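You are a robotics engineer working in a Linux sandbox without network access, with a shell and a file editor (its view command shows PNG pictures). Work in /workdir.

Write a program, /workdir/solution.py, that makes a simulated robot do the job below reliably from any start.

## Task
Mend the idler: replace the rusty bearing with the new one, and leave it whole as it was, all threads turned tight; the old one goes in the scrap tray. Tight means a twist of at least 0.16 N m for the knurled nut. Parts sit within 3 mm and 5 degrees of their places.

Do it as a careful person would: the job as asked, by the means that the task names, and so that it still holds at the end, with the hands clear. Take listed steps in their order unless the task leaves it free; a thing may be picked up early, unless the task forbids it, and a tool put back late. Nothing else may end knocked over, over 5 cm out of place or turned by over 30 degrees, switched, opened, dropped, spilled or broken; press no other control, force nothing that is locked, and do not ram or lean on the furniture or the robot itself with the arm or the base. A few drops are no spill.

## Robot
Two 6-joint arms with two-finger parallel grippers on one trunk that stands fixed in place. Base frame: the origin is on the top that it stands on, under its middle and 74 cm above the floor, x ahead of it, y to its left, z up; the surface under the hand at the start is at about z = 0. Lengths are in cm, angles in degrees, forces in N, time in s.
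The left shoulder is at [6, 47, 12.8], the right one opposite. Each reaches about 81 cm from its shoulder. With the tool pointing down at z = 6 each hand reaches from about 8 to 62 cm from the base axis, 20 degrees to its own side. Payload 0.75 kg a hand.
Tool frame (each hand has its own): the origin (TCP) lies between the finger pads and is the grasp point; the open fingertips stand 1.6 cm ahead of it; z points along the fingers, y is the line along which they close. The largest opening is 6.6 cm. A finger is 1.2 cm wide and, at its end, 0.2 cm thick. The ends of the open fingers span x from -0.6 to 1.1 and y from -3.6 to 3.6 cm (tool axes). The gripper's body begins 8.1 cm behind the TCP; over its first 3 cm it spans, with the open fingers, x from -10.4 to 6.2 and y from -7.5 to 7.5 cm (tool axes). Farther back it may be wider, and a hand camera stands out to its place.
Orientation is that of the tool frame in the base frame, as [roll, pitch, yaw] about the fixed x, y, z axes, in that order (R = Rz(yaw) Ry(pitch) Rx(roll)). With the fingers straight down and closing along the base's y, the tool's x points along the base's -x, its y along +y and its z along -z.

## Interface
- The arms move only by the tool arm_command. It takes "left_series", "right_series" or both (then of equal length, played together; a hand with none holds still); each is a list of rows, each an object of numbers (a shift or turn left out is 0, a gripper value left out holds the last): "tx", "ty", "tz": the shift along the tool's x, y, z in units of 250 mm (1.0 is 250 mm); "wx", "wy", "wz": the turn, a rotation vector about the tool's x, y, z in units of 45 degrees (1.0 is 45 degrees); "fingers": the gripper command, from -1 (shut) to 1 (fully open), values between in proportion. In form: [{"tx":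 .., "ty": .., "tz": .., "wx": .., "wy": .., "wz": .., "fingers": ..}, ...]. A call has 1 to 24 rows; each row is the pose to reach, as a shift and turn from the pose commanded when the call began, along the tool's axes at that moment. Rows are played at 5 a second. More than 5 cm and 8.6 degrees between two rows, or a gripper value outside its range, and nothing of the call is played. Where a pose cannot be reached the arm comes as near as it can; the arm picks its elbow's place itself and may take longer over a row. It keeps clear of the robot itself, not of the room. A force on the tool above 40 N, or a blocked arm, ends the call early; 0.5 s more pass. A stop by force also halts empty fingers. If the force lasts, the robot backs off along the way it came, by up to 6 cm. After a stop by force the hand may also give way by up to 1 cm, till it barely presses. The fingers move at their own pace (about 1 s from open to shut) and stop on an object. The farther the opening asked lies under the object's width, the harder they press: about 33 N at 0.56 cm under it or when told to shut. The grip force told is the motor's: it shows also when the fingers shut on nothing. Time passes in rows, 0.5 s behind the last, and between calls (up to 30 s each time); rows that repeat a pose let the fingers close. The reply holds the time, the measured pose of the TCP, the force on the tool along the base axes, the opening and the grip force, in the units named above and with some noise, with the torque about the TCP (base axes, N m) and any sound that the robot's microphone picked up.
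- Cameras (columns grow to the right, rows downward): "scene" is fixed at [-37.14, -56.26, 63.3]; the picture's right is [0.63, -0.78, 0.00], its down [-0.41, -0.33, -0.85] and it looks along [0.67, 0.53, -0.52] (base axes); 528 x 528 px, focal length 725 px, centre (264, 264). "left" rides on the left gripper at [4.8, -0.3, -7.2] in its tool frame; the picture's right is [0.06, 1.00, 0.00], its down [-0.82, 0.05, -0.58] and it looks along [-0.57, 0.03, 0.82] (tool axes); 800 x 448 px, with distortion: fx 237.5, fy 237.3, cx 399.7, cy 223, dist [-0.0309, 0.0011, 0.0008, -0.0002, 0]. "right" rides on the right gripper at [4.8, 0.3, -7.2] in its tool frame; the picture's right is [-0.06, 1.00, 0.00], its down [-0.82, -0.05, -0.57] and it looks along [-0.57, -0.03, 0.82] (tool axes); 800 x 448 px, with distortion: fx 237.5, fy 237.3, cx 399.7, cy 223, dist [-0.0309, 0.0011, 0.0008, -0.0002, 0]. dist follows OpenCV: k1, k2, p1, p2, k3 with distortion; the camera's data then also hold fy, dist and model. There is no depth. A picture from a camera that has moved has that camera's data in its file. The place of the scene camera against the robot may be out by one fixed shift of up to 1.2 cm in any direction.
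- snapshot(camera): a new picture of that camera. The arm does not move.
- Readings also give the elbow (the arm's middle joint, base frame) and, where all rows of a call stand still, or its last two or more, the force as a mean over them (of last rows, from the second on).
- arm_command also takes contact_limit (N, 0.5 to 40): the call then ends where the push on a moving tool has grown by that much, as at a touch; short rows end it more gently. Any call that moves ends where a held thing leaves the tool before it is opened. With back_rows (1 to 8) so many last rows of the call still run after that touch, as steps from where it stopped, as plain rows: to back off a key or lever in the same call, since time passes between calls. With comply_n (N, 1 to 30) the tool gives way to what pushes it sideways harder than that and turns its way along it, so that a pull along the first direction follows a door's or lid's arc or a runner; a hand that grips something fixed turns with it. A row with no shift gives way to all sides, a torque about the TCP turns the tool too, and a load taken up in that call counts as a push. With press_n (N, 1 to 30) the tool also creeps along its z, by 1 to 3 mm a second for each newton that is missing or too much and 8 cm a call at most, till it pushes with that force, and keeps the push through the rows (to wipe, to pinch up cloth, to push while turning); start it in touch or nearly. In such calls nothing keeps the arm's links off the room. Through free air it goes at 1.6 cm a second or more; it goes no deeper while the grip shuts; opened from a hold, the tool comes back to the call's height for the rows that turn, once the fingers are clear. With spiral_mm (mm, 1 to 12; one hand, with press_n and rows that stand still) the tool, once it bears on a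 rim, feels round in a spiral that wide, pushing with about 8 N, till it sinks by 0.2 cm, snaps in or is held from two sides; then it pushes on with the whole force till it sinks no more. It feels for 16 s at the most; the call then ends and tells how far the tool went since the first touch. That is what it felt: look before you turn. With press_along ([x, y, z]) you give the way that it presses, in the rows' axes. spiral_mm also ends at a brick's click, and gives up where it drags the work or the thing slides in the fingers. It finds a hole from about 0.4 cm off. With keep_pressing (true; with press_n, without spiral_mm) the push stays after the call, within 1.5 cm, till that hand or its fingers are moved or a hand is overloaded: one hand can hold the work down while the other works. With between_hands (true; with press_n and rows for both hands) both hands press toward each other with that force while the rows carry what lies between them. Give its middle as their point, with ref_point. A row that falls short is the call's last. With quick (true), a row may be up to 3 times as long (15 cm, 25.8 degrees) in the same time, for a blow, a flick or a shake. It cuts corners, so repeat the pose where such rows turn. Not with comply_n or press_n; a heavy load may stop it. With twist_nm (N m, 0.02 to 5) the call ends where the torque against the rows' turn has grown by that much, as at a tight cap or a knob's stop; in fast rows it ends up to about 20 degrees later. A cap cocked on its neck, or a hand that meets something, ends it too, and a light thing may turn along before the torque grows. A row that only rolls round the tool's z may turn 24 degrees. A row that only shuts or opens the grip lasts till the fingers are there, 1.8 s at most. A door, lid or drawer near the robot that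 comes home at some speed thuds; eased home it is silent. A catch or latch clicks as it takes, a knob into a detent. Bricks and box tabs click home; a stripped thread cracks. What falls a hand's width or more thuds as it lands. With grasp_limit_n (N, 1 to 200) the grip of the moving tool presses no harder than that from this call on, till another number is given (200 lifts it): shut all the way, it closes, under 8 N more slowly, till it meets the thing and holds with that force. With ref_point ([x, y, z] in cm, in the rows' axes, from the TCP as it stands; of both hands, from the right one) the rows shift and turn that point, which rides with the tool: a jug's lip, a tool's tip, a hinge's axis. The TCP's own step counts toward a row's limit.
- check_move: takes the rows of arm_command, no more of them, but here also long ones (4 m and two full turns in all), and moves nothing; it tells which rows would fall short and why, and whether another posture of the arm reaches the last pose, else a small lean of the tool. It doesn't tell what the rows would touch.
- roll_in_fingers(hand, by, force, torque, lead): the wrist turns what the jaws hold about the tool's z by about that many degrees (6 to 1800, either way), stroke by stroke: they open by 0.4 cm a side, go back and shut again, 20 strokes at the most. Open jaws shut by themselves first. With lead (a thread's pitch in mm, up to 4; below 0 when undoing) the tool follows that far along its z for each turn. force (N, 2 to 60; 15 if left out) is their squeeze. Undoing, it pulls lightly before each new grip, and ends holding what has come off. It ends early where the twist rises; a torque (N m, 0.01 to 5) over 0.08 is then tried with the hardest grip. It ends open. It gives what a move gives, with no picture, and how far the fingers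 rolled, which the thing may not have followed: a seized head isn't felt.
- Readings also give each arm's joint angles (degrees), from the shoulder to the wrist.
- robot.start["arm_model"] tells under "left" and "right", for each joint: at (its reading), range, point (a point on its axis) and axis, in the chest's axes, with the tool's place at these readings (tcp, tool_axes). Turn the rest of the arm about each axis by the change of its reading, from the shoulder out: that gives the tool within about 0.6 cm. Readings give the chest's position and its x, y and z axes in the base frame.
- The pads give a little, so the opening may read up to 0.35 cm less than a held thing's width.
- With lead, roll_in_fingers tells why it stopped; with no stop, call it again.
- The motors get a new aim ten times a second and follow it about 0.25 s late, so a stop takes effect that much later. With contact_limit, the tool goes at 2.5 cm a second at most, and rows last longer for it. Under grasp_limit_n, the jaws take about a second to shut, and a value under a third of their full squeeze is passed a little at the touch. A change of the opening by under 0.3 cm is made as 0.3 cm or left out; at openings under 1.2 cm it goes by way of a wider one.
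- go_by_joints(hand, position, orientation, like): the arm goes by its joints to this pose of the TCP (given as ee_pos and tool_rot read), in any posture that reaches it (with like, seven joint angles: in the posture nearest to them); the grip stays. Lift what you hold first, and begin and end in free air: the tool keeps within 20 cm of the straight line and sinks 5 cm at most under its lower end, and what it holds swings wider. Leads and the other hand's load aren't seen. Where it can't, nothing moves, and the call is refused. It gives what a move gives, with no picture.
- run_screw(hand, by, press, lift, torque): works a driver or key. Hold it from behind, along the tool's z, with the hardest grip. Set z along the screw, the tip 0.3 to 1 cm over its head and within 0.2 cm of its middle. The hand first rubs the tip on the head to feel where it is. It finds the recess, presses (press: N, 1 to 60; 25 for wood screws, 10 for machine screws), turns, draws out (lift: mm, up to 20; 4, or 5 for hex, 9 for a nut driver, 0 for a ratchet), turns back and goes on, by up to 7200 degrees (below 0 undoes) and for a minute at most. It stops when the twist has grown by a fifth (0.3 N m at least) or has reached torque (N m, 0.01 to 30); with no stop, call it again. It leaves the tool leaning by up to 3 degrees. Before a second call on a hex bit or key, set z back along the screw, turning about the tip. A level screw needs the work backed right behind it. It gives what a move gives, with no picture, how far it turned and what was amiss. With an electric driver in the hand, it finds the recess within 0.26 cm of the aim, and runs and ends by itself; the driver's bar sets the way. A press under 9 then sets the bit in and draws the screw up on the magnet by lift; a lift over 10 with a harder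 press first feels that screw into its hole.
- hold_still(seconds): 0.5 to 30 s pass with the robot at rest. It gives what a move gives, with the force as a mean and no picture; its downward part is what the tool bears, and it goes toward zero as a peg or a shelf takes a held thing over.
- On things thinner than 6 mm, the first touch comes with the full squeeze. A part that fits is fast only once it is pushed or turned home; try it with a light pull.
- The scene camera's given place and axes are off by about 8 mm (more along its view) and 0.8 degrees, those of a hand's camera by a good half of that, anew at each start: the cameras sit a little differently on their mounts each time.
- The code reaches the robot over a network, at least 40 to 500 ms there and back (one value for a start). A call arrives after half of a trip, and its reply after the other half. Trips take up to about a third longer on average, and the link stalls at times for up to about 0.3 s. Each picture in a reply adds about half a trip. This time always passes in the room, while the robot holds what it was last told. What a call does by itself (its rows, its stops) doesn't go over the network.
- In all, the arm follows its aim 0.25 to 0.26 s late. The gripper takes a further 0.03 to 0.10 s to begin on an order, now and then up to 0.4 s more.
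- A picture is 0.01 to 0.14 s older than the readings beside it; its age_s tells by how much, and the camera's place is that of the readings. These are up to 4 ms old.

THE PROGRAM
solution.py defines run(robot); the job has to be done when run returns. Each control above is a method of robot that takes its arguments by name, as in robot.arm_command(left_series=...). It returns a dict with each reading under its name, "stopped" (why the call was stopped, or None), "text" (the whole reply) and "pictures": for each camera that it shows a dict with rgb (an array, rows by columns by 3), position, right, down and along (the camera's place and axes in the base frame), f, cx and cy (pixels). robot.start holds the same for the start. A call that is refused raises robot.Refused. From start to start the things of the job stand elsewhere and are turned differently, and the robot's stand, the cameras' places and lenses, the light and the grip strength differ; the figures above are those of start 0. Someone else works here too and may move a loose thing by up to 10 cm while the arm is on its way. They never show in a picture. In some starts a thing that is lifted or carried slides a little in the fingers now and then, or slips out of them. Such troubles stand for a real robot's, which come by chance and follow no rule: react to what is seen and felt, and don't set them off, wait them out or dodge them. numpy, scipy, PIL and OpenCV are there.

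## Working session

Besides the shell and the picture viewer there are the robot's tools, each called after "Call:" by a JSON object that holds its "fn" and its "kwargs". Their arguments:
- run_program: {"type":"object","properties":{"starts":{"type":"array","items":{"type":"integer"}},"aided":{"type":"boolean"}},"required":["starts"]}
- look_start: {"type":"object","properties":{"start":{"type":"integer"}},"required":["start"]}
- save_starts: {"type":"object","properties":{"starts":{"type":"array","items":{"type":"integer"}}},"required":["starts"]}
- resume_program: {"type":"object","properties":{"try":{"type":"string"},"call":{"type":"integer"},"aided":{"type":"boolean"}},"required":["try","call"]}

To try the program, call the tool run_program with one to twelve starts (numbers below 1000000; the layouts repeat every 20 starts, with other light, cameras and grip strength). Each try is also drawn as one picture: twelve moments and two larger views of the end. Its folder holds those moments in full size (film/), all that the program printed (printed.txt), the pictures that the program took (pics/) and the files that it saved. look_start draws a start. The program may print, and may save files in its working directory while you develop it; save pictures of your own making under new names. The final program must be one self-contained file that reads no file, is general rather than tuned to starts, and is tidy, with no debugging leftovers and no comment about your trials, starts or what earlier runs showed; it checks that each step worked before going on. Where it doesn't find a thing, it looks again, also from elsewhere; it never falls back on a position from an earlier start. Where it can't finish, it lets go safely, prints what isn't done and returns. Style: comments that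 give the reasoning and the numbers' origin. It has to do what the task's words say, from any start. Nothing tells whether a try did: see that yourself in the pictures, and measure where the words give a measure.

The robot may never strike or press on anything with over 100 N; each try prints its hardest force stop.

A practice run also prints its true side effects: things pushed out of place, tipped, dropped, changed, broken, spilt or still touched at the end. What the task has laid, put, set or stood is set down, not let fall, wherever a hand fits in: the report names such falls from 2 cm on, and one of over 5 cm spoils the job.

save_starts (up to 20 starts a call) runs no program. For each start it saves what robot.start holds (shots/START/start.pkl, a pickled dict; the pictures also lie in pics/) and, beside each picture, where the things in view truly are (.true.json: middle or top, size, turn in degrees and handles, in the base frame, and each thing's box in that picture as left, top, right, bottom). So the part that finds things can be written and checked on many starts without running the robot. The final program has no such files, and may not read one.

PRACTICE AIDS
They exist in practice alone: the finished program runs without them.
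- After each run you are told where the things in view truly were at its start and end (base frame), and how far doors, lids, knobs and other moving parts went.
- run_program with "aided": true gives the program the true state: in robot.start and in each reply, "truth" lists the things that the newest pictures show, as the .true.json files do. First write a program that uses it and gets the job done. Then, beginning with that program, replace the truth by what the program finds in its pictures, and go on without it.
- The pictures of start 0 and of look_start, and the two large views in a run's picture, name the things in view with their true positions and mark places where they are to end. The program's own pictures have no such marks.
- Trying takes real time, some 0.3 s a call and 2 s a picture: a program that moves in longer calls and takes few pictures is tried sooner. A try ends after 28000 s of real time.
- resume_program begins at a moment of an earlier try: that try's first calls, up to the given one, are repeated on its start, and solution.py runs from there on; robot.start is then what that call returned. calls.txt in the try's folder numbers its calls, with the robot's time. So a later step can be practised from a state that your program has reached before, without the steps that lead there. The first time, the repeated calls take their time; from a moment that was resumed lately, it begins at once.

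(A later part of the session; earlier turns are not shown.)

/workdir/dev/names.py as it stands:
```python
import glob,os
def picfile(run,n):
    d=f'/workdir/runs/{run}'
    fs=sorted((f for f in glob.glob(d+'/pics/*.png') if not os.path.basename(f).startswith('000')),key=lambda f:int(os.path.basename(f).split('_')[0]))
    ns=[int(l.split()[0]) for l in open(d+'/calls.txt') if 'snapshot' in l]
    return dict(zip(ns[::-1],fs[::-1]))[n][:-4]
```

```bash
cd /workdir && sed -n 1420,1830p solution.py
```

```text
        yaws = arm.heading(place) + (self.SIDEWAYS if tilt else self.ANY_YAW)
        yaw, _ = self.roomiest(arm, part, yaws, [tilt], attitude, part.width + 1)
        self.go(arm, raised(touching(), 2.5))
        self.measure_held(arm)
        arm.move(raised(touching(), .8), .5)
        if not arm.lower(raised(touching(), -1.5)):
            raise Trouble(f'nothing bears the {part.name}')
        M = arm.tool() @ arm.held
        self.lying[part] = pose(rz(azimuth(M[:2, 2])) @ ry(90 - 90 * round(M[2, 2])), M[:3, 3])  # on a face or its edge
        arm.let_go(part.width + 1)
        arm.rise(3.5, .7)
        M, share = self.refit(arm.snap(), arm.camera(), part, self.lying[part], .8)
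        self.lying[part] = M if share > .35 else self.search(arm, part, place)

    def set_aside(self, part):
        self.take(self.main, part)
        self.lay(self.main, self.parking_place(part, self.main))

    # Work at the shaft

    def stack_tilt(self):
        """How far the hand has to lean to lift the pulley clear of a stud that is far away."""
        arm = self.main
        place = arm.on_shaft(STUD_TOP + STACK.grip + 1.5)[:3, 3]
        tilt = lean(arm.leaned_in(pose(pointing_down(arm.heading(place)), place), 1.2))
        return round(tilt / np.cos(np.radians(self.LEANING_YAW)))

    def shaft_yaw(self, part):
        """The pulley hides most of the plate. With it the hand turns until the camera
        is within 25 degrees of a long side's middle, from where two corners show."""
        bracket = self.main.bracket()
        heading = self.main.heading(bracket[:3, 3])
        side = wrap(2 * (azimuth(bracket[:2, 1]) - heading)) / 2
        limit = 0 if part is not STACK else self.LEANING_YAW if self.stack_tilt() else 90
        return heading + np.sign(side) * np.clip(abs(side) - 25, 0, limit)

    def round_shaft(self, z, aside, yaw=None, tilt=0.):
        """The tool's pose with the fingertips at height z round the shaft."""
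        yaw = azimuth(self.main.tool()[:2, 0]) if yaw is None else yaw
        return pose(pointing_down(yaw, tilt), self.main.on_shaft(z)[:3, 3] + rz(yaw) @ [aside, 0, 0])

    def held_at(self, z, yaw):
        """The tool's pose with the held part on the shaft's axis, its underside at height z."""
        return self.holding_at(self.main, self.main.on_shaft(z)[:3, 3], yaw)

    def approach(self, goal):
        """Goes to goal(), a pose over the shaft, and makes sure that the bracket is still under it."""
        arm = self.main
        for _ in range(4):
            self.go(arm, goal())
            picture = arm.snap()
            if self.sight(arm, .1, picture):
                if norm(gap(arm.tool(), goal())[:3]) < 1:
                    return picture
            elif arm.part is STACK:  # it would hide the bracket from a search
                self.set_aside(STACK)
                self.sight_widely(arm, self.find_bracket(arm))
                break
            else:
                self.sight_widely(arm, self.find_bracket(arm))
        raise Trouble('the bracket is not seen from over the shaft')

    def grip_on_shaft(self, part, aside):
        """Brings the open jaws down the shaft to a part and shuts them on it."""
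        arm, z, tilt = self.main, self.mounted[part] + part.grip, self.stack_tilt() * (part is STACK)
        over = max(self.OVER_NUT, self.mounted[part] + part.solid[-1][2] + 1.4)
        if arm.part:
            self.set_aside(arm.part)
        arm.release(part.width + 1.4)
        self.approach(lambda: self.round_shaft(over, aside, self.shaft_yaw(part), tilt))
        yaw = azimuth(arm.tool()[:2, 0])
        arm.settle(self.round_shaft(over, aside, yaw, tilt), .15, .4)
        if z < over - 4:
            arm.move(self.round_shaft(z + 2.5, aside, yaw, tilt))
            self.sight(arm)
        arm.move(self.round_shaft(z, aside, yaw, tilt), .4)
        self.sight(arm)
        arm.settle(self.round_shaft(z, aside, yaw, tilt), .08, .1)
        self.shut_on(part, self.FULL_GRIP)

    def shut_on(self, part, newtons):
        if not self.main.grip(part, self.main.on_shaft(self.mounted[part]), newtons):
            self.main.lost = part
            raise Trouble(f'the jaws missed the {part.name}')

    def slide(self, part, z, slack=.45):
        """Moves the held part along the shaft until it is at height z, halts within `slack` of that, or sticks.

        The bearings drag with up to 25 N, more than the loose bracket weighs (18 N).
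        Twisting them to and fro turns most of that drag sideways, and the pull is kept
        to 8 N so that the table still holds the bracket against the twist."""
        arm = self.main
        yaw, now = azimuth(arm.tool()[:2, 0]), arm.held_height()
        sense, weight = np.sign(z - now), self.STACK_WEIGHT * (part is STACK)
        angles = np.zeros(6) if part is STACK else np.r_[np.tile([1, 3, 1, -1, -3, -1], 3), 0, 0] * 11.5
        shares = np.minimum(np.arange(1, len(angles) + 1) / (len(angles) - 1), 1)
        force, limit, pace, stalls = 3 * (part is not STACK), 20 if sense < 0 and part is NEW else 8, .6, 0
        self.mounted[part] = now
        while sense * (z - now) > .12 and stalls < 3:
            path = [arm.joints_for(self.held_at(h, yaw)) for h in now + sense * min(pace, abs(z - now)) * shares]
            change = path[-1] - path[0]
            arm.way = np.clip(3 * change / np.abs(change).max(), -1, 1)  # a joint that hardly turns is led by less
            arm.load = weight + sense * force
            arm.send([q + arm.lag(q, arm.way) + [0, 0, 0, 0, 0, a] for q, a in zip(path, angles)], quick=True)
            picture = arm.snap()
            if not self.sight(arm, .05, picture) and part is not STACK:
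                self.sight_widely(arm, picture, .5)
            before, now = now, arm.held_height()
            progress, self.mounted[part] = sense * (now - before), now
            if progress < .12 and abs(z - now) < slack and force > 2:
                break
            stalls += progress < .12 and force == limit
            force = min(force + 2 * (progress < .4), limit)
            pace = np.clip(progress + (.7 if part is STACK else .2), .5, 1.6)
        arm.load = weight
        return now

    def draw_off(self, part):
        """Draws the uppermost part off the shaft, unless it is off already."""
        if part in self.mounted:
            self.grip_on_shaft(part, .12)
            if self.slide(part, STUD_TOP + (1.2 if part is STACK else .7)) < STUD_TOP + .2:
                raise Trouble(f'the {part.name} sticks on the shaft')
            del self.mounted[part]

    def sight_held(self):
        """Measures the bracket and the held part in one picture, and tells whether both were seen."""
        picture = self.main.snap()
        return all([self.sight(self.main, .03, picture), self.measure_held(self.main, picture)])

    def hover(self, z, yaw, tolerance):
        """Holds the part at height z on the shaft's axis, as the camera sees the two."""
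        arm = self.main
        arm.move(self.held_at(z, yaw), .3, free=False)
        for _ in range(4):
            self.sight_held()
            if norm(gap(arm.tool(), self.held_at(z, yaw))[:2]) < 1.2 * tolerance:
                return
            arm.settle(self.held_at(z, yaw), tolerance, .15)

    def bring_over(self, part, aside, roll=0):
        """Fetches a part and holds it above the stud. Gives the hand's yaw."""
        tilt = self.stack_tilt() * (part is STACK)
        self.take_upright(part, aside, tilt)
        picture = self.approach(lambda: self.held_at(STUD_TOP + 1.2, self.shaft_yaw(part) - roll))
        if not self.measure_held(self.main, picture) or abs(lean(self.main.held) - tilt) > 5:
            raise Trouble(f'the {part.name} has shifted in the jaws')
        return azimuth(self.main.tool()[:2, 0])

    def thread_on(self, part):
        """Threads a part over the stud and onto the shaft below that."""
        yaw = self.bring_over(part, .28)
        for _ in range(4):
            self.hover(STUD_TOP + .35, yaw, .08)  # the bore clears the stud by 0.2
            self.hover(SHAFT_STEP + .35, yaw, .05)
            self.main.lower(self.held_at(SHAFT_STEP - .6, yaw))
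            if self.slide(part, SHAFT_STEP - 1.5) < SHAFT_STEP - .8:
                return
            self.slide(part, STUD_TOP + .3)
            del self.mounted[part]
        self.set_aside(part)
        raise Trouble(f'the {part.name} does not go onto the shaft')

    def push_home(self, part):
        self.mounted[part] = max(self.slide(part, part.seat - .8, 1.), part.seat)
        self.main.let_go(part.width + 1.2)

    def seat(self, part):
        """Puts a part on the shaft, and checks by feel and by sight that it is down."""
        arm = self.main
        if part in self.mounted:
            self.grip_on_shaft(part, .28)
        else:
            self.thread_on(part)
        self.push_home(part)
        if part is NEW:  # it creeps up in the jaws, so the fingertips may have met the bracket first
            arm.settle(self.round_shaft(self.mounted[NEW] + .6, .28), .08, .1)
            self.shut_on(NEW, self.FULL_GRIP)
            self.push_home(NEW)
        arm.rise(max(3, self.OVER_NUT - arm.tool()[2, 3]))
        seen = self.height_on_shaft(part, .1)
        self.mounted[part] = max(self.mounted[part], seen or 0)
        if seen is None or self.mounted[part] > part.seat + .45:  # the camera errs by up to 0.3
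            raise Trouble(f'the {part.name} is not down on its seat')
        self.mounted[part] = part.seat

    # The nut

    def regrip_nut(self, roll, aside, newtons):
        """Winds the open jaws back to `roll`, reads the nut's height and takes it anew."""
        arm, z = self.main, self.mounted[NUT]
        arm.release(4.5)
        arm.settle(self.round_shaft(z + NUT.grip, TIP[0]), .15, .25)
        # The bracket may have slid along the only edge in view; a look from the side shows that.
        for angle, moved in (roll, .05), (roll - 90 * np.sign(roll), .4), (roll, .1):
            arm.roll(angle - arm.q[5])
            seen = self.height_on_shaft(NUT, moved)
            if seen is not None and angle == roll:
                z = self.mounted[NUT] = seen
                break
        arm.settle(self.round_shaft(z + NUT.grip, aside), .1, .15)
        self.shut_on(NUT, newtons)

    def spin_nut(self, by, **options):
        """One stroke, with the nut on the wrist's axis and under a light grip. Tells if it ran freely."""
        arm, sense = self.main, np.sign(by)
        self.regrip_nut(-sense * ROLL_LIMIT, TIP[0] - .05, 18)
        arm.press(3 * sense)  # so the hand follows the thread in spite of the joints' friction
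        near_seat = sense > 0 and self.mounted[NUT] < NUT.seat + .2
        turned = arm.roll(by, 14 if near_seat else 20, **options)
        self.mounted[NUT] -= self.PITCH * turned / 360
        return abs(by - turned) < 30 and abs(arm.twist) < .16

    def nut_is_free(self, turn=0):
        """Pulls with 7 N until the hand stops rising: a nut that holds gives by 0.2 at most.
        The hand is kept over the shaft, or it would creep aside and drag the lightened bracket.
        The thread's very end catches again at the least jolt, which a `turn` under the pull undoes."""
        arm = self.main
        arm.jaws(0, grasp_limit_n=self.FULL_GRIP)
        heights = [arm.held_height()]
        while len(heights) < 7 or heights[-1] > heights[-3] + .08:
            arm.press(-2, -.2, (arm.bracket() - arm.tool() @ arm.held)[:2, 3])
            if turn and len(heights) < 4:
                arm.roll(turn / 3, 4)
            heights.append(arm.held_height())
            if heights[-1] > heights[0] + .5:
                return True
        # It may be the joints' friction that has stopped the hand, with the nut already off.
        if self.sight_held() and arm.held_height() > STUD_TOP + .15:
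            return True
        arm.press(.5, max(arm.held_height() - STUD_TOP, 0))
        return False

    def unscrew(self):
        """Breaks the nut loose under the full grip, then spins it till it lifts off."""
        arm = self.main
        self.grip_on_shaft(NUT, 0)
        arm.roll(-50, 3)
        if abs(arm.twist) > .2:
            raise Trouble('the nut does not break loose')
        for _ in range(14):
            self.spin_nut(30 - self.STROKE)
            if self.mounted[NUT] > STUD_TOP - .2 and self.nut_is_free(-30):
                del self.mounted[NUT]
                return arm.move(self.held_at(STUD_TOP + 1.4, azimuth(arm.tool()[:2, 0])), .4)
        raise Trouble('the nut does not come off')

    def start_nut(self):
        """Sets the nut on the stud and gives it one stroke. It is not let go until a pull shows that it holds."""
        arm = self.main
        yaw = self.bring_over(NUT, TIP[0] - .05, 6 - ROLL_LIMIT)
        for _ in range(5):
            self.hover(STUD_TOP + .4, yaw, .06)
            arm.press(4, arm.held_height() - STUD_TOP + .1)
            if arm.roll(self.STROKE, 15, twist_nm=.12) < self.STROKE - 40:  # cocked on the thread
                arm.roll(-self.STROKE, 15)
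            if not self.nut_is_free():
                self.mounted[NUT] = STUD_TOP - .15
                return
            arm.rise(.3)
            arm.roll(-self.STROKE)
        raise Trouble('the thread does not take')

    def tighten(self):
        """Turns under the full grip, in steps, and tells whether the twist got high enough.
        It is measured twice, by the motor and by the wrist's wind-up, and the lower value
        counts. At about 0.3 N m the pads slide on the knurl, which spares the thread."""
        arm, wind_up, highest = self.main, 0., 0.
        self.regrip_nut(-20, 0, self.FULL_GRIP)
        for _ in range(12):
            wind_up += 3 - arm.roll(3, 2)
            highest = max(highest, min(arm.twist - self.WRIST_FRICTION, wind_up * arm.SPRING[5]))
            if highest > self.TIGHT + .09:  # two standard deviations of either measure
                break
        return highest > self.TIGHT + .03

    # The steps

    def take_nut_off(self):
        if NUT in self.mounted:
            self.unscrew()
        self.set_aside(NUT)

    def take_pulley_off(self):
        self.draw_off(STACK)
        self.set_aside(STACK)

    def scrap_old_bearing(self):
        self.draw_off(OLD)
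        arm = self.main if self.in_reach(self.main, self.tray) else self.helper

        def margins():
            return TRAY.half - np.abs((inv(self.tray) @ self.lying[OLD])[:2, 3])

        # One that has slipped into a corner of the tray leaves no room for the fingers, and stays.
        if OLD not in self.lying or not all(1 < margin < 3 for margin in margins()):
            self.take(arm, OLD)
            self.lay(arm, raised(self.tray, TRAY_FLOOR))
        _, self.tray = self.seek_slab(arm, TRAY, self.tray)
        if min(margins()) < 1:
            raise Trouble('the rusty bearing is not in the tray')
        self.rest(self.helper)

    def put_pulley_back(self):
        arm = self.main
        self.seat(STACK)
        offset = self.washer_offset(arm.snap(), arm.camera(), arm.on_shaft(STACK.seat))
        if offset is None or norm(offset[:2]) > .3 or offset[2] > .45:
            self.take_pulley_off()
            raise Trouble('the washer is not in its place')

    def screw_nut_on(self):
        arm = self.main
        if NUT in self.mounted:
            self.grip_on_shaft(NUT, 0)
        else:
            self.start_nut()
        for _ in range(14):
            if not self.spin_nut(self.STROKE, twist_nm=.1) and self.mounted[NUT] < NUT.seat + .15 and self.tighten():
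                break
        else:
            raise Trouble('the nut does not come tight')
        arm.let_go(4.5)
        arm.rise(2.5)
        z = self.height_on_shaft(NUT, .1)
        if z is None or abs(z - NUT.seat) > .2:
            raise Trouble('the nut does not bear on the washer')

    def steps(self):
        return [('look round', self.survey),
                ('take the nut off', self.take_nut_off),
                ('take the pulley off', self.take_pulley_off),
                ('scrap the rusty bearing', self.scrap_old_bearing),
                ('fit the new bearing', lambda: self.seat(NEW)),
                ('put the pulley back', self.put_pulley_back),
                ('screw the nut tight', self.screw_nut_on),
                ('withdraw the hands', self.withdraw)]

    # Mishaps

    def back_off(self, arm):
        """Takes a hand up into free air, without any part that is still on the shaft."""
        arm.resync()
        here = arm.tool()[:3, 3]
        if arm.part is None or arm.part in self.mounted:
            arm.lost = arm.lost or arm.part
            arm.let_go(4.7)
        if arm.lost:
            self.lying.setdefault(arm.lost, pose(None, here * [1, 1, 0]))
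        if here[2] < 22:
            at_shaft = norm((here - self.main.bracket()[:3, 3])[:2]) < 3
            arm.rise(max(3, at_shaft * (self.OVER_NUT - here[2])))

    def recover(self):
        """Frees the hands and finds out where a part has got to: on the shaft, or else on the table."""
        for arm in self.arms:
            self.back_off(arm)
            part, z = arm.lost, None
            if part and arm is self.main:
                picture = self.view(arm, arm.bracket()[:3, 3], 6, 23)
                if not self.sight(arm, .2, picture):
                    self.sight_widely(arm, picture, 1.)
                z = self.height_on_shaft(part, .2)
            if z is not None:
                self.mounted[part] = z
                del self.lying[part]
            elif part:
                self.mounted.pop(part, None)
                self.search(arm, part, self.lying[part][:3, 3])
            arm.lost = None

    def persist(self, step):
        """Runs a step, and after a mishap again, five times in all."""
        for tries_left in range(4, -1, -1):
            try:
                if tries_left < 4:
                    self.recover()
                return step()
            except MISHAPS:
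                if not tries_left:
                    raise

    def give_up(self, arm):
        """Sets down whatever the hand holds and takes it away."""
        for _ in range(3):
            with suppress(*MISHAPS):
                self.back_off(arm)
                if arm.part:
                    self.lay(arm, self.parking_place(arm.part, arm))
                return self.rest(arm)
        print(f'The {arm.side} hand is not clear.')


def run(robot):
    job = Job(robot)
    steps = job.steps()
    for k, (_, step) in enumerate(steps):
        try:
            job.persist(step)
        except MISHAPS as trouble:
            print(f'Stopped: {trouble}. Not done: {", ".join(name for name, _ in steps[k:])}.')
            for arm in job.arms:
                job.give_up(arm)
            return
    print('The idler has its new bearing, the nut is tight and the rusty bearing is in the scrap tray.')
```

```bash
cd /workdir && sed -n '515,545p' runs/069_start1021/calls.txt | cut -c1-220; cat runs/069_start1021/printed.txt | tail -5; ls runs/069_start1021
```

```text
515 828.4 s snapshot
516 829.7 s arm_command
517 831.9 s arm_command
518 832.9 s arm_command
519 838.5 s arm_command
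520 840.1 s arm_command
521 841.3 s arm_command
522 842.9 s arm_command
523 843.0 s snapshot
524 844.3 s arm_command
525 845.5 s arm_command
526 847.1 s arm_command
527 848.2 s arm_command
528 849.4 s arm_command
529 850.6 s arm_command
530 851.8 s arm_command
531 853.0 s arm_command
532 854.2 s arm_command
533 855.2 s arm_command
534 856.8 s arm_command
535 858.8 s arm_command
536 858.8 s snapshot
537 864.4 s arm_command
538 865.1 s arm_command
The idler has its new bearing, the nut is tight and the rusty bearing is in the scrap tray.
calls.txt
film
film.png
pics
printed.txt
solution.py
```

```bash
cd /workdir && cat > solution.py <<'E'
def run(robot):
    s = robot.start
    for side in ('left', 'right'):
        print(side, s[side + '_wrist_torque'], s[side + '_opening'], s[side + '_grasp_force'], s[side + '_ee_pos'])
    r = robot.hold_still(seconds=1)
    for side in ('left', 'right'):
        print(side, r[side + '_wrist_torque'])
E
```

```text
(no output)
```

Call:
{"fn": "resume_program", "kwargs": {"try": "069_start1021", "call": 532}}

```text
start 1021: the program ran to its end; ended at 856 s after 1 calls; force stops 0; side effects: id nut is still touched; picture: runs/070_start1021/film.png
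truly, at the start (base frame, cm): idler bracket middle [21.3, 5.1, 5.5], turned -130.0 degrees; new bearing middle [40.4, 29.0, 1.5], turned -142.0 degrees; step pulley middle [21.3, 5.1, 6.4], turned -130.0 degrees; flanged bush middle [21.3, 5.1, 8.4], turned -130.0 degrees; end washer middle [21.3, 5.1, 9.9], turned -130.0 degrees; knurled nut middle [21.3, 5.1, 10.9], turned -130.0 degrees; scrap top [32.1, -24.5, 0.4], turned -89.0 degrees; scrap tray middle [32.1, -24.5, 1.3], turned -89.0 degrees; pulley leaflet middle [55.7, -0.7, 13.3], turned -97.0 degrees; spares board middle [42.7, 35.7, 0.8], turned -86.0 degrees
truly, at the end (base frame, cm): idler bracket middle [20.5, 5.2, 5.5], turned -138.0 degrees; new bearing middle [20.5, 5.2, 3.4], turned 140.0 degrees; step pulley middle [20.5, 5.1, 6.4], turned -141.0 degrees; flanged bush middle [20.5, 5.1, 8.4], turned -141.0 degrees; end washer middle [20.5, 5.1, 9.9], turned -140.0 degrees; knurled nut middle [20.5, 5.2, 10.9], turned 153.0 degrees; rusty bearing middle [32.2, -24.6, 1.0], turned -172.0 degrees; scrap top [32.1, -24.5, 0.4], turned -89.0 degrees; scrap tray middle [32.1, -24.5, 1.3], turned -89.0 degrees; pulley leaflet middle [55.7, -0.7, 13.3], turned -97.0 degrees; spares board middle [42.7, 35.7, 0.8], turned -86.0 degrees
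left [0.28, 0.14, 0.52] 2.5 32.8 [20.34, 4.16, 12.21]
right [0.02, 0.19, 0.03] 3.77 0.1 [34.76, -37.97, 29.83]
left [-0.01, -0.05, 0.41]
right [0.04, 0.15, 0.01]
```

```bash
cd /workdir && cp tmp/solution_final2.py solution.py
```

```text
(no output)
```

```bash
cd /workdir && cmp solution.py tmp/solution_final2.py && echo final in place
```

```text
final in place
```

Call:
{"fn": "run_program", "kwargs": {"starts": [1024,1025,1026,1027,1028,1029,1030,1031,1032,1033,1034,1035]}}

```text
start 1024: the program ran to its end; ended at 1109 s after 673 calls; force stops 0; side effects: none; picture: runs/071_start1024/film.png
truly, at the start (base frame, cm): idler bracket middle [22.0, 5.2, 5.5], turned -102.0 degrees; new bearing middle [37.7, 40.6, 1.5], turned 142.0 degrees; step pulley middle [22.0, 5.2, 6.4], turned -102.0 degrees; flanged bush middle [22.0, 5.2, 8.4], turned -102.0 degrees; end washer middle [22.0, 5.2, 9.9], turned -102.0 degrees; knurled nut middle [22.0, 5.2, 10.9], turned -102.0 degrees; scrap top [41.9, -18.9, 0.4], turned -61.0 degrees; scrap tray middle [41.9, -18.9, 1.3], turned -61.0 degrees; pulley leaflet middle [57.7, 8.7, 13.3], turned -86.0 degrees; spares board middle [36.6, 34.6, 0.8], turned -70.0 degrees
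truly, at the end (base frame, cm): idler bracket middle [22.5, 5.7, 5.5], turned -96.0 degrees; step pulley middle [22.5, 5.7, 6.4], turned -103.0 degrees; flanged bush middle [22.5, 5.7, 8.4], turned -103.0 degrees; end washer middle [22.5, 5.8, 9.9], turned -102.0 degrees; knurled nut middle [22.5, 5.7, 10.9], turned 20.0 degrees; rusty bearing middle [41.8, -18.8, 1.0], turned -111.0 degrees; scrap top [41.9, -18.9, 0.4], turned -61.0 degrees; spares board middle [36.6, 34.6, 0.8], turned -70.0 degrees; scrap tray middle [41.9, -18.9, 1.3], turned -61.0 degrees; pulley leaflet middle [57.7, 8.7, 13.3], turned -86.0 degrees
The idler has its new bearing, the nut is tight and the rusty bearing is in the scrap tray.

start 1025: the program ran to its end; ended at 982 s after 579 calls; force stops 0; side effects: none; picture: runs/071_start1025/film.png
truly, at the start (base frame, cm): idler bracket middle [41.0, 4.7, 5.5], turned -57.0 degrees; new bearing middle [38.3, 35.3, 1.5], turned -165.0 degrees; step pulley middle [41.0, 4.7, 6.4], turned -57.0 degrees; flanged bush middle [41.0, 4.7, 8.4], turned -57.0 degrees; end washer middle [41.0, 4.7, 9.9], turned -57.0 degrees; knurled nut middle [41.0, 4.7, 10.9], turned -57.0 degrees; scrap top [42.2, -27.1, 0.4], turned -122.0 degrees; scrap tray middle [42.2, -27.1, 1.3], turned -122.0 degrees; spares board middle [38.6, 37.6, 0.8], turned -123.0 degrees; pulley leaflet middle [62.3, 1.2, 13.3], turned -87.0 degrees
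truly, at the end (base frame, cm): idler bracket middle [41.0, 4.7, 5.5], turned -58.0 degrees; step pulley middle [41.0, 4.7, 6.4], turned -56.0 degrees; flanged bush middle [41.0, 4.7, 8.4], turned -56.0 degrees; end washer middle [41.0, 4.7, 9.9], turned -55.0 degrees; knurled nut middle [41.0, 4.7, 10.9], turned -143.0 degrees; rusty bearing middle [42.2, -27.1, 1.0], turned -171.0 degrees; scrap top [42.2, -27.1, 0.4], turned -122.0 degrees; spares board middle [38.6, 37.6, 0.8], turned -123.0 degrees; scrap tray middle [42.2, -27.1, 1.3], turned -122.0 degrees
The idler has its new bearing, the nut is tight and the rusty bearing is in the scrap tray.

start 1026: the program ran to its end; ended at 1070 s after 681 calls; force stops 0; side effects: none; picture: runs/071_start1026/film.png
truly, at the start (base frame, cm): idler bracket middle [23.3, 1.7, 5.5], turned -159.0 degrees; new bearing middle [34.4, 37.9, 1.5], turned -13.0 degrees; step pulley middle [23.3, 1.7, 6.4], turned -159.0 degrees; flanged bush middle [23.3, 1.7, 8.4], turned -159.0 degrees; end washer middle [23.3, 1.7, 9.9], turned -159.0 degrees; knurled nut middle [23.3, 1.7, 10.9], turned -159.0 degrees; scrap top [29.8, -23.5, 0.4], turned -92.0 degrees; scrap tray middle [29.8, -23.5, 1.3], turned -92.0 degrees; pulley leaflet middle [49.3, -1.4, 13.3], turned -89.0 degrees; spares board middle [30.0, 36.5, 0.8], turned -91.0 degrees
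truly, at the end (base frame, cm): idler bracket middle [23.3, 1.7, 5.5], turned -159.0 degrees; step pulley middle [23.3, 1.8, 6.4], turned -176.0 degrees; flanged bush middle [23.3, 1.8, 8.4], turned -176.0 degrees; end washer middle [23.3, 1.7, 9.9], turned -163.0 degrees; knurled nut middle [23.3, 1.7, 10.9], turned 53.0 degrees; rusty bearing middle [30.0, -23.6, 1.0], turned 110.0 degrees; scrap top [29.8, -23.5, 0.4], turned -92.0 degrees; spares board middle [30.0, 36.5, 0.8], turned -91.0 degrees; scrap tray middle [29.8, -23.5, 1.3], turned -92.0 degrees; pulley leaflet middle [49.3, -1.4, 13.3], turned -89.0 degrees
The idler has its new bearing, the nut is tight and the rusty bearing is in the scrap tray.

start 1027: the program ran to its end; ended at 900 s after 518 calls; force stops 0; side effects: none; picture: runs/071_start1027/film.png
truly, at the start (base frame, cm): idler bracket middle [5.5, 20.3, 5.5], turned -63.0 degrees; new bearing middle [26.2, 31.4, 1.1], turned 180.0 degrees; step pulley middle [5.5, 20.3, 6.4], turned -63.0 degrees; end washer middle [5.5, 20.3, 9.9], turned -63.0 degrees; knurled nut middle [5.5, 20.3, 10.9], turned -63.0 degrees; scrap top [25.5, -21.4, 0.4], turned -65.0 degrees; spares board middle [24.5, 39.2, 0.8], turned -69.0 degrees; scrap tray middle [25.5, -21.4, 1.3], turned -65.0 degrees
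truly, at the end (base frame, cm): idler bracket middle [5.1, 20.5, 5.5], turned -68.0 degrees; step pulley middle [5.1, 20.5, 6.4], turned -64.0 degrees; end washer middle [5.0, 20.6, 9.9], turned -67.0 degrees; knurled nut middle [5.1, 20.5, 10.9], turned -43.0 degrees; rusty bearing middle [25.7, -21.7, 1.0], turned -71.0 degrees; scrap top [25.5, -21.4, 0.4], turned -65.0 degrees; spares board middle [24.5, 39.2, 0.8], turned -69.0 degrees; scrap tray middle [25.5, -21.4, 1.3], turned -65.0 degrees; pulley leaflet middle [46.7, 4.0, 13.3], turned -88.0 degrees
The idler has its new bearing, the nut is tight and the rusty bearing is in the scrap tray.

start 1028: the program ran to its end; ended at 849 s after 504 calls; force stops 0; side effects: none; picture: runs/071_start1028/film.png
truly, at the start (base frame, cm): idler bracket middle [23.5, 17.2, 5.5], turned -132.0 degrees; new bearing middle [32.3, 39.9, 1.5], turned 58.0 degrees; step pulley middle [23.5, 17.2, 6.4], turned -132.0 degrees; end washer middle [23.5, 17.2, 9.9], turned -132.0 degrees; knurled nut middle [23.5, 17.2, 10.9], turned -132.0 degrees; scrap top [28.0, -22.1, 0.4], turned -114.0 degrees; spares board middle [31.3, 35.6, 0.8], turned -99.0 degrees; pulley leaflet middle [49.6, 12.8, 13.3], turned -92.0 degrees; scrap tray middle [28.0, -22.1, 1.3], turned -114.0 degrees
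truly, at the end (base frame, cm): idler bracket middle [23.3, 17.2, 5.5], turned -134.0 degrees; step pulley middle [23.3, 17.2, 6.4], turned -133.0 degrees; end washer middle [23.3, 17.2, 9.9], turned -134.0 degrees; knurled nut middle [23.3, 17.2, 10.9], turned -77.0 degrees; rusty bearing middle [27.9, -22.2, 1.0], turned 129.0 degrees; scrap top [28.0, -22.1, 0.4], turned -114.0 degrees; spares board middle [31.3, 35.6, 0.8], turned -99.0 degrees; scrap tray middle [28.0, -22.1, 1.3], turned -114.0 degrees; pulley leaflet middle [49.6, 12.8, 13.3], turned -92.0 degrees
The idler has its new bearing, the nut is tight and the rusty bearing is in the scrap tray.

start 1029: the program ran to its end; ended at 1065 s after 525 calls; force stops 0; side effects: none; picture: runs/071_start1029/film.png
truly, at the start (base frame, cm): idler bracket middle [27.1, 15.8, 5.5], turned -76.0 degrees; new bearing middle [26.1, 34.3, 1.1], turned 41.0 degrees; step pulley middle [27.1, 15.8, 6.4], turned -76.0 degrees; flanged bush middle [27.1, 15.8, 8.4], turned -76.0 degrees; end washer middle [27.1, 15.8, 9.9], turned -76.0 degrees; knurled nut middle [27.1, 15.8, 10.9], turned -76.0 degrees; scrap top [25.8, -20.1, 0.4], turned -112.0 degrees; pulley leaflet middle [47.0, 11.0, 13.3], turned -93.0 degrees; spares board middle [28.0, 42.4, 0.8], turned -87.0 degrees; scrap tray middle [25.8, -20.1, 1.3], turned -112.0 degrees
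truly, at the end (base frame, cm): idler bracket middle [27.1, 15.8, 5.5], turned -75.0 degrees; step pulley middle [27.1, 15.8, 6.4], turned -77.0 degrees; flanged bush middle [27.1, 15.8, 8.4], turned -77.0 degrees; end washer middle [27.0, 15.8, 9.9], turned -76.0 degrees; knurled nut middle [27.1, 15.8, 10.9], turned -32.0 degrees; rusty bearing middle [25.7, -20.3, 1.0], turned 164.0 degrees; scrap top [25.8, -20.1, 0.4], turned -112.0 degrees; spares board middle [28.0, 42.4, 0.8], turned -87.0 degrees; pulley leaflet middle [47.0, 11.0, 13.3], turned -93.0 degrees; scrap tray middle [25.8, -20.1, 1.3], turned -112.0 degrees
The idler has its new bearing, the nut is tight and the rusty bearing is in the scrap tray.

start 1030: the program ran to its end; ended at 1011 s after 551 calls; force stops 0; side effects: none; picture: runs/071_start1030/film.png
truly, at the start (base frame, cm): idler bracket middle [26.4, 3.2, 5.5], turned -101.0 degrees; new bearing middle [24.0, 37.5, 1.2], turned 123.0 degrees; step pulley middle [26.4, 3.2, 6.4], turned -101.0 degrees; flanged bush middle [26.4, 3.2, 8.4], turned -101.0 degrees; end washer middle [26.4, 3.2, 9.9], turned -101.0 degrees; knurled nut middle [26.4, 3.2, 10.9], turned -101.0 degrees; scrap top [39.4, -20.9, 0.4], turned -62.0 degrees; pulley leaflet middle [52.5, 16.0, 13.3], turned -83.0 degrees; scrap tray middle [39.4, -20.9, 1.3], turned -62.0 degrees; spares board middle [28.1, 42.1, 0.8], turned -64.0 degrees
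truly, at the end (base frame, cm): idler bracket middle [26.4, 3.3, 5.5], turned -99.0 degrees; step pulley middle [26.4, 3.3, 6.4], turned -100.0 degrees; end washer middle [26.4, 3.3, 9.9], turned -100.0 degrees; knurled nut middle [26.4, 3.3, 10.9], turned -82.0 degrees; rusty bearing middle [39.5, -20.9, 1.0], turned -176.0 degrees; scrap top [39.5, -20.9, 0.4], turned -62.0 degrees; spares board middle [28.1, 42.1, 0.8], turned -64.0 degrees; scrap tray middle [39.5, -20.9, 1.3], turned -62.0 degrees; pulley leaflet middle [52.5, 16.0, 13.3], turned -83.0 degrees
The idler has its new bearing, the nut is tight and the rusty bearing is in the scrap tray.

start 1031: the program ran to its end; ended at 934 s after 576 calls; force stops 0; side effects: none; picture: runs/071_start1031/film.png
truly, at the start (base frame, cm): idler bracket middle [23.7, 5.9, 5.5], turned -80.0 degrees; new bearing middle [36.2, 37.6, 1.5], turned 79.0 degrees; step pulley middle [23.7, 5.9, 6.4], turned -80.0 degrees; flanged bush middle [23.7, 5.9, 8.4], turned -80.0 degrees; end washer middle [23.7, 5.9, 9.9], turned -80.0 degrees; knurled nut middle [23.7, 5.9, 10.9], turned -80.0 degrees; scrap top [37.9, -28.4, 0.4], turned -99.0 degrees; pulley leaflet middle [54.4, 17.0, 13.3], turned -89.0 degrees; scrap tray middle [37.9, -28.4, 1.3], turned -99.0 degrees; spares board middle [33.9, 34.7, 0.8], turned -88.0 degrees
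truly, at the end (base frame, cm): idler bracket middle [23.7, 6.1, 5.5], turned -80.0 degrees; step pulley middle [23.7, 6.1, 6.4], turned -86.0 degrees; end washer middle [23.7, 6.1, 9.9], turned -84.0 degrees; knurled nut middle [23.7, 6.1, 10.9], turned -20.0 degrees; rusty bearing middle [38.0, -28.1, 1.0], turned -176.0 degrees; scrap top [37.9, -28.4, 0.4], turned -99.0 degrees; spares board middle [33.9, 34.7, 0.8], turned -88.0 degrees; scrap tray middle [37.9, -28.4, 1.3], turned -99.0 degrees; pulley leaflet middle [54.4, 17.0, 13.3], turned -89.0 degrees
The idler has its new bearing, the nut is tight and the rusty bearing is in the scrap tray.

start 1032: the program ran to its end; ended at 832 s after 507 calls; force stops 0; side effects: none; picture: runs/071_start1032/film.png
truly, at the start (base frame, cm): idler bracket middle [26.5, 7.8, 5.5], turned -112.0 degrees; new bearing middle [27.2, 28.1, 1.5], turned -140.0 degrees; step pulley middle [26.5, 7.8, 6.4], turned -112.0 degrees; flanged bush middle [26.5, 7.8, 8.4], turned -112.0 degrees; end washer middle [26.5, 7.8, 9.9], turned -112.0 degrees; knurled nut middle [26.5, 7.8, 10.9], turned -112.0 degrees; scrap top [33.7, -26.7, 0.4], turned -75.0 degrees; pulley leaflet middle [50.0, 8.9, 13.3], turned -83.0 degrees; spares board middle [26.8, 31.6, 0.8], turned -95.0 degrees; scrap tray middle [33.7, -26.7, 1.3], turned -75.0 degrees
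truly, at the end (base frame, cm): idler bracket middle [26.3, 7.8, 5.5], turned -115.0 degrees; step pulley middle [26.3, 7.7, 6.4], turned -100.0 degrees; flanged bush middle [26.3, 7.7, 8.4], turned -100.0 degrees; end washer middle [26.3, 7.7, 9.9], turned -100.0 degrees; knurled nut middle [26.3, 7.8, 10.9], turned -77.0 degrees; rusty bearing middle [33.8, -26.5, 1.0], turned 178.0 degrees; scrap top [33.7, -26.7, 0.4], turned -75.0 degrees; spares board middle [26.8, 31.6, 0.8], turned -95.0 degrees; scrap tray middle [33.7, -26.7, 1.3], turned -75.0 degrees; pulley leaflet middle [50.0, 8.9, 13.3], turned -83.0 degrees
The idler has its new bearing, the nut is tight and the rusty bearing is in the scrap tray.

start 1033: the program ran to its end; ended at 834 s after 514 calls; force stops 0; side effects: none; picture: runs/071_start1033/film.png
truly, at the start (base frame, cm): idler bracket middle [14.5, 0.5, 5.5], turned -76.0 degrees; new bearing middle [36.7, 40.4, 1.5], turned 136.0 degrees; step pulley middle [14.5, 0.5, 6.4], turned -76.0 degrees; flanged bush middle [14.5, 0.5, 8.4], turned -76.0 degrees; end washer middle [14.5, 0.5, 9.9], turned -76.0 degrees; knurled nut middle [14.5, 0.5, 10.9], turned -76.0 degrees; scrap top [39.0, -12.8, 0.4], turned -101.0 degrees; scrap tray middle [39.0, -12.8, 1.3], turned -101.0 degrees; pulley leaflet middle [55.2, 22.5, 13.3], turned -88.0 degrees; spares board middle [33.2, 39.0, 0.8], turned -57.0 degrees
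truly, at the end (base frame, cm): idler bracket middle [14.5, 0.5, 5.5], turned -76.0 degrees; step pulley middle [14.6, 0.5, 6.4], turned -72.0 degrees; flanged bush middle [14.6, 0.5, 8.4], turned -72.0 degrees; end washer middle [14.5, 0.5, 9.9], turned -73.0 degrees; knurled nut middle [14.5, 0.5, 10.9], turned -41.0 degrees; rusty bearing middle [39.3, -12.8, 1.0], turned -128.0 degrees; scrap top [39.0, -12.8, 0.4], turned -101.0 degrees; spares board middle [33.2, 39.0, 0.8], turned -57.0 degrees; pulley leaflet middle [55.2, 22.5, 13.3], turned -88.0 degrees; scrap tray middle [39.0, -12.8, 1.3], turned -101.0 degrees
The idler has its new bearing, the nut is tight and the rusty bearing is in the scrap tray.

start 1034: the program ran to its end; ended at 887 s after 503 calls; force stops 0; side effects: none; picture: runs/071_start1034/film.png
truly, at the start (base frame, cm): idler bracket middle [12.7, 17.8, 5.5], turned -93.0 degrees; new bearing middle [26.8, 27.8, 1.5], turned 9.0 degrees; step pulley middle [12.7, 17.8, 6.4], turned -93.0 degrees; flanged bush middle [12.7, 17.8, 8.4], turned -93.0 degrees; end washer middle [12.7, 17.8, 9.9], turned -93.0 degrees; knurled nut middle [12.7, 17.8, 10.9], turned -93.0 degrees; scrap top [16.7, -29.8, 0.4], turned -92.0 degrees; spares board middle [26.6, 35.3, 0.8], turned -117.0 degrees; scrap tray middle [16.7, -29.8, 1.3], turned -92.0 degrees
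truly, at the end (base frame, cm): idler bracket middle [12.7, 17.9, 5.5], turned -93.0 degrees; step pulley middle [12.6, 17.9, 6.4], turned -100.0 degrees; flanged bush middle [12.6, 17.9, 8.4], turned -100.0 degrees; end washer middle [12.6, 17.9, 9.9], turned -99.0 degrees; knurled nut middle [12.7, 17.9, 10.9], turned -64.0 degrees; rusty bearing middle [16.9, -29.8, 1.0], turned -145.0 degrees; scrap top [16.7, -29.8, 0.4], turned -92.0 degrees; spares board middle [26.6, 35.3, 0.8], turned -117.0 degrees; scrap tray middle [16.7, -29.8, 1.3], turned -92.0 degrees; pulley leaflet middle [37.4, -5.7, 13.3], turned -93.0 degrees
The idler has its new bearing, the nut is tight and the rusty bearing is in the scrap tray.

start 1035: the program ran to its end; ended at 991 s after 536 calls; force stops 0; side effects: none; picture: runs/071_start1035/film.png
truly, at the start (base frame, cm): idler bracket middle [14.6, 2.6, 5.5], turned -87.0 degrees; new bearing middle [21.3, 28.9, 1.5], turned -85.0 degrees; step pulley middle [14.6, 2.6, 6.4], turned -87.0 degrees; end washer middle [14.6, 2.6, 9.9], turned -87.0 degrees; knurled nut middle [14.6, 2.6, 10.9], turned -87.0 degrees; scrap top [22.7, -19.7, 0.4], turned -85.0 degrees; pulley leaflet middle [39.7, 12.6, 13.3], turned -94.0 degrees; scrap tray middle [22.7, -19.7, 1.3], turned -85.0 degrees; spares board middle [21.5, 35.7, 0.8], turned -128.0 degrees
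truly, at the end (base frame, cm): idler bracket middle [14.3, 2.9, 5.5], turned -90.0 degrees; step pulley middle [14.3, 2.9, 6.4], turned -95.0 degrees; end washer middle [14.3, 2.8, 9.9], turned -93.0 degrees; knurled nut middle [14.3, 2.9, 10.9], turned -47.0 degrees; rusty bearing middle [23.0, -19.5, 1.0], turned -125.0 degrees; scrap top [22.7, -19.7, 0.4], turned -85.0 degrees; spares board middle [21.5, 35.7, 0.8], turned -128.0 degrees; pulley leaflet middle [39.7, 12.6, 13.3], turned -94.0 degrees; scrap tray middle [22.7, -19.7, 1.3], turned -85.0 degrees
The idler has its new bearing, the nut is tight and the rusty bearing is in the scrap tray.
```

```bash
cd /workdir && cat dev/tr.sh; sed -n 1,40p dev/pm.py; ls runs/071_start1024/pics | head -10; ls runs/071_start1024/pics | wc -l
```

```text
#!/bin/bash
# tr.sh run from to [exclude-regex] [width]
awk -v a=$2 -v b=$3 '$1+0>=a && $1+0<=b' /workdir/runs/$1/trace.txt | sed -E 's/ +/ /g; s/^ //; s/^([0-9]+) [0-9.]+ /\1 /; s/= None //; s/lean /l/; s/(right|left), //; s/\[ /[/g; s/ \]/]/g; s/(settle|move|go)\([^)]*\)/\1/' | grep -vE "> |release|best_yaw|${4:-NOTHING}" | cut -c1-${5:-150}
import sys,cv2,numpy as np,glob
# pm.py out scale cols box run:n ...
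out,sc,cols,box=sys.argv[1],float(sys.argv[2]),int(sys.argv[3]),sys.argv[4]
ims=[]; exec(open('/workdir/dev/names.py').read())
for a in sys.argv[5:]:
    if ':' in a: run,a=a.split(':')
    im=cv2.imread(picfile(run,int(a))+'.png')
    if box!='-':
        x0,y0,x1,y1=map(int,box.split(',')); im=im[y0:y1,x0:x1]
    im=cv2.resize(im,None,fx=sc,fy=sc,interpolation=cv2.INTER_CUBIC if sc>=1 else cv2.INTER_AREA)
    cv2.putText(im,f"{run} {a}",(3,14),0,.45,(0,255,255),1); ims.append(im)
while len(ims)%cols: ims.append(ims[0]*0)
cv2.imwrite(out,np.vstack([np.hstack(ims[i:i+cols]) for i in range(0,len(ims),cols)]))
000_left.json
000_left.png
000_right.json
000_right.png
000_scene.json
000_scene.png
005_right.json
005_right.png
008_right.json
008_right.png
350
```

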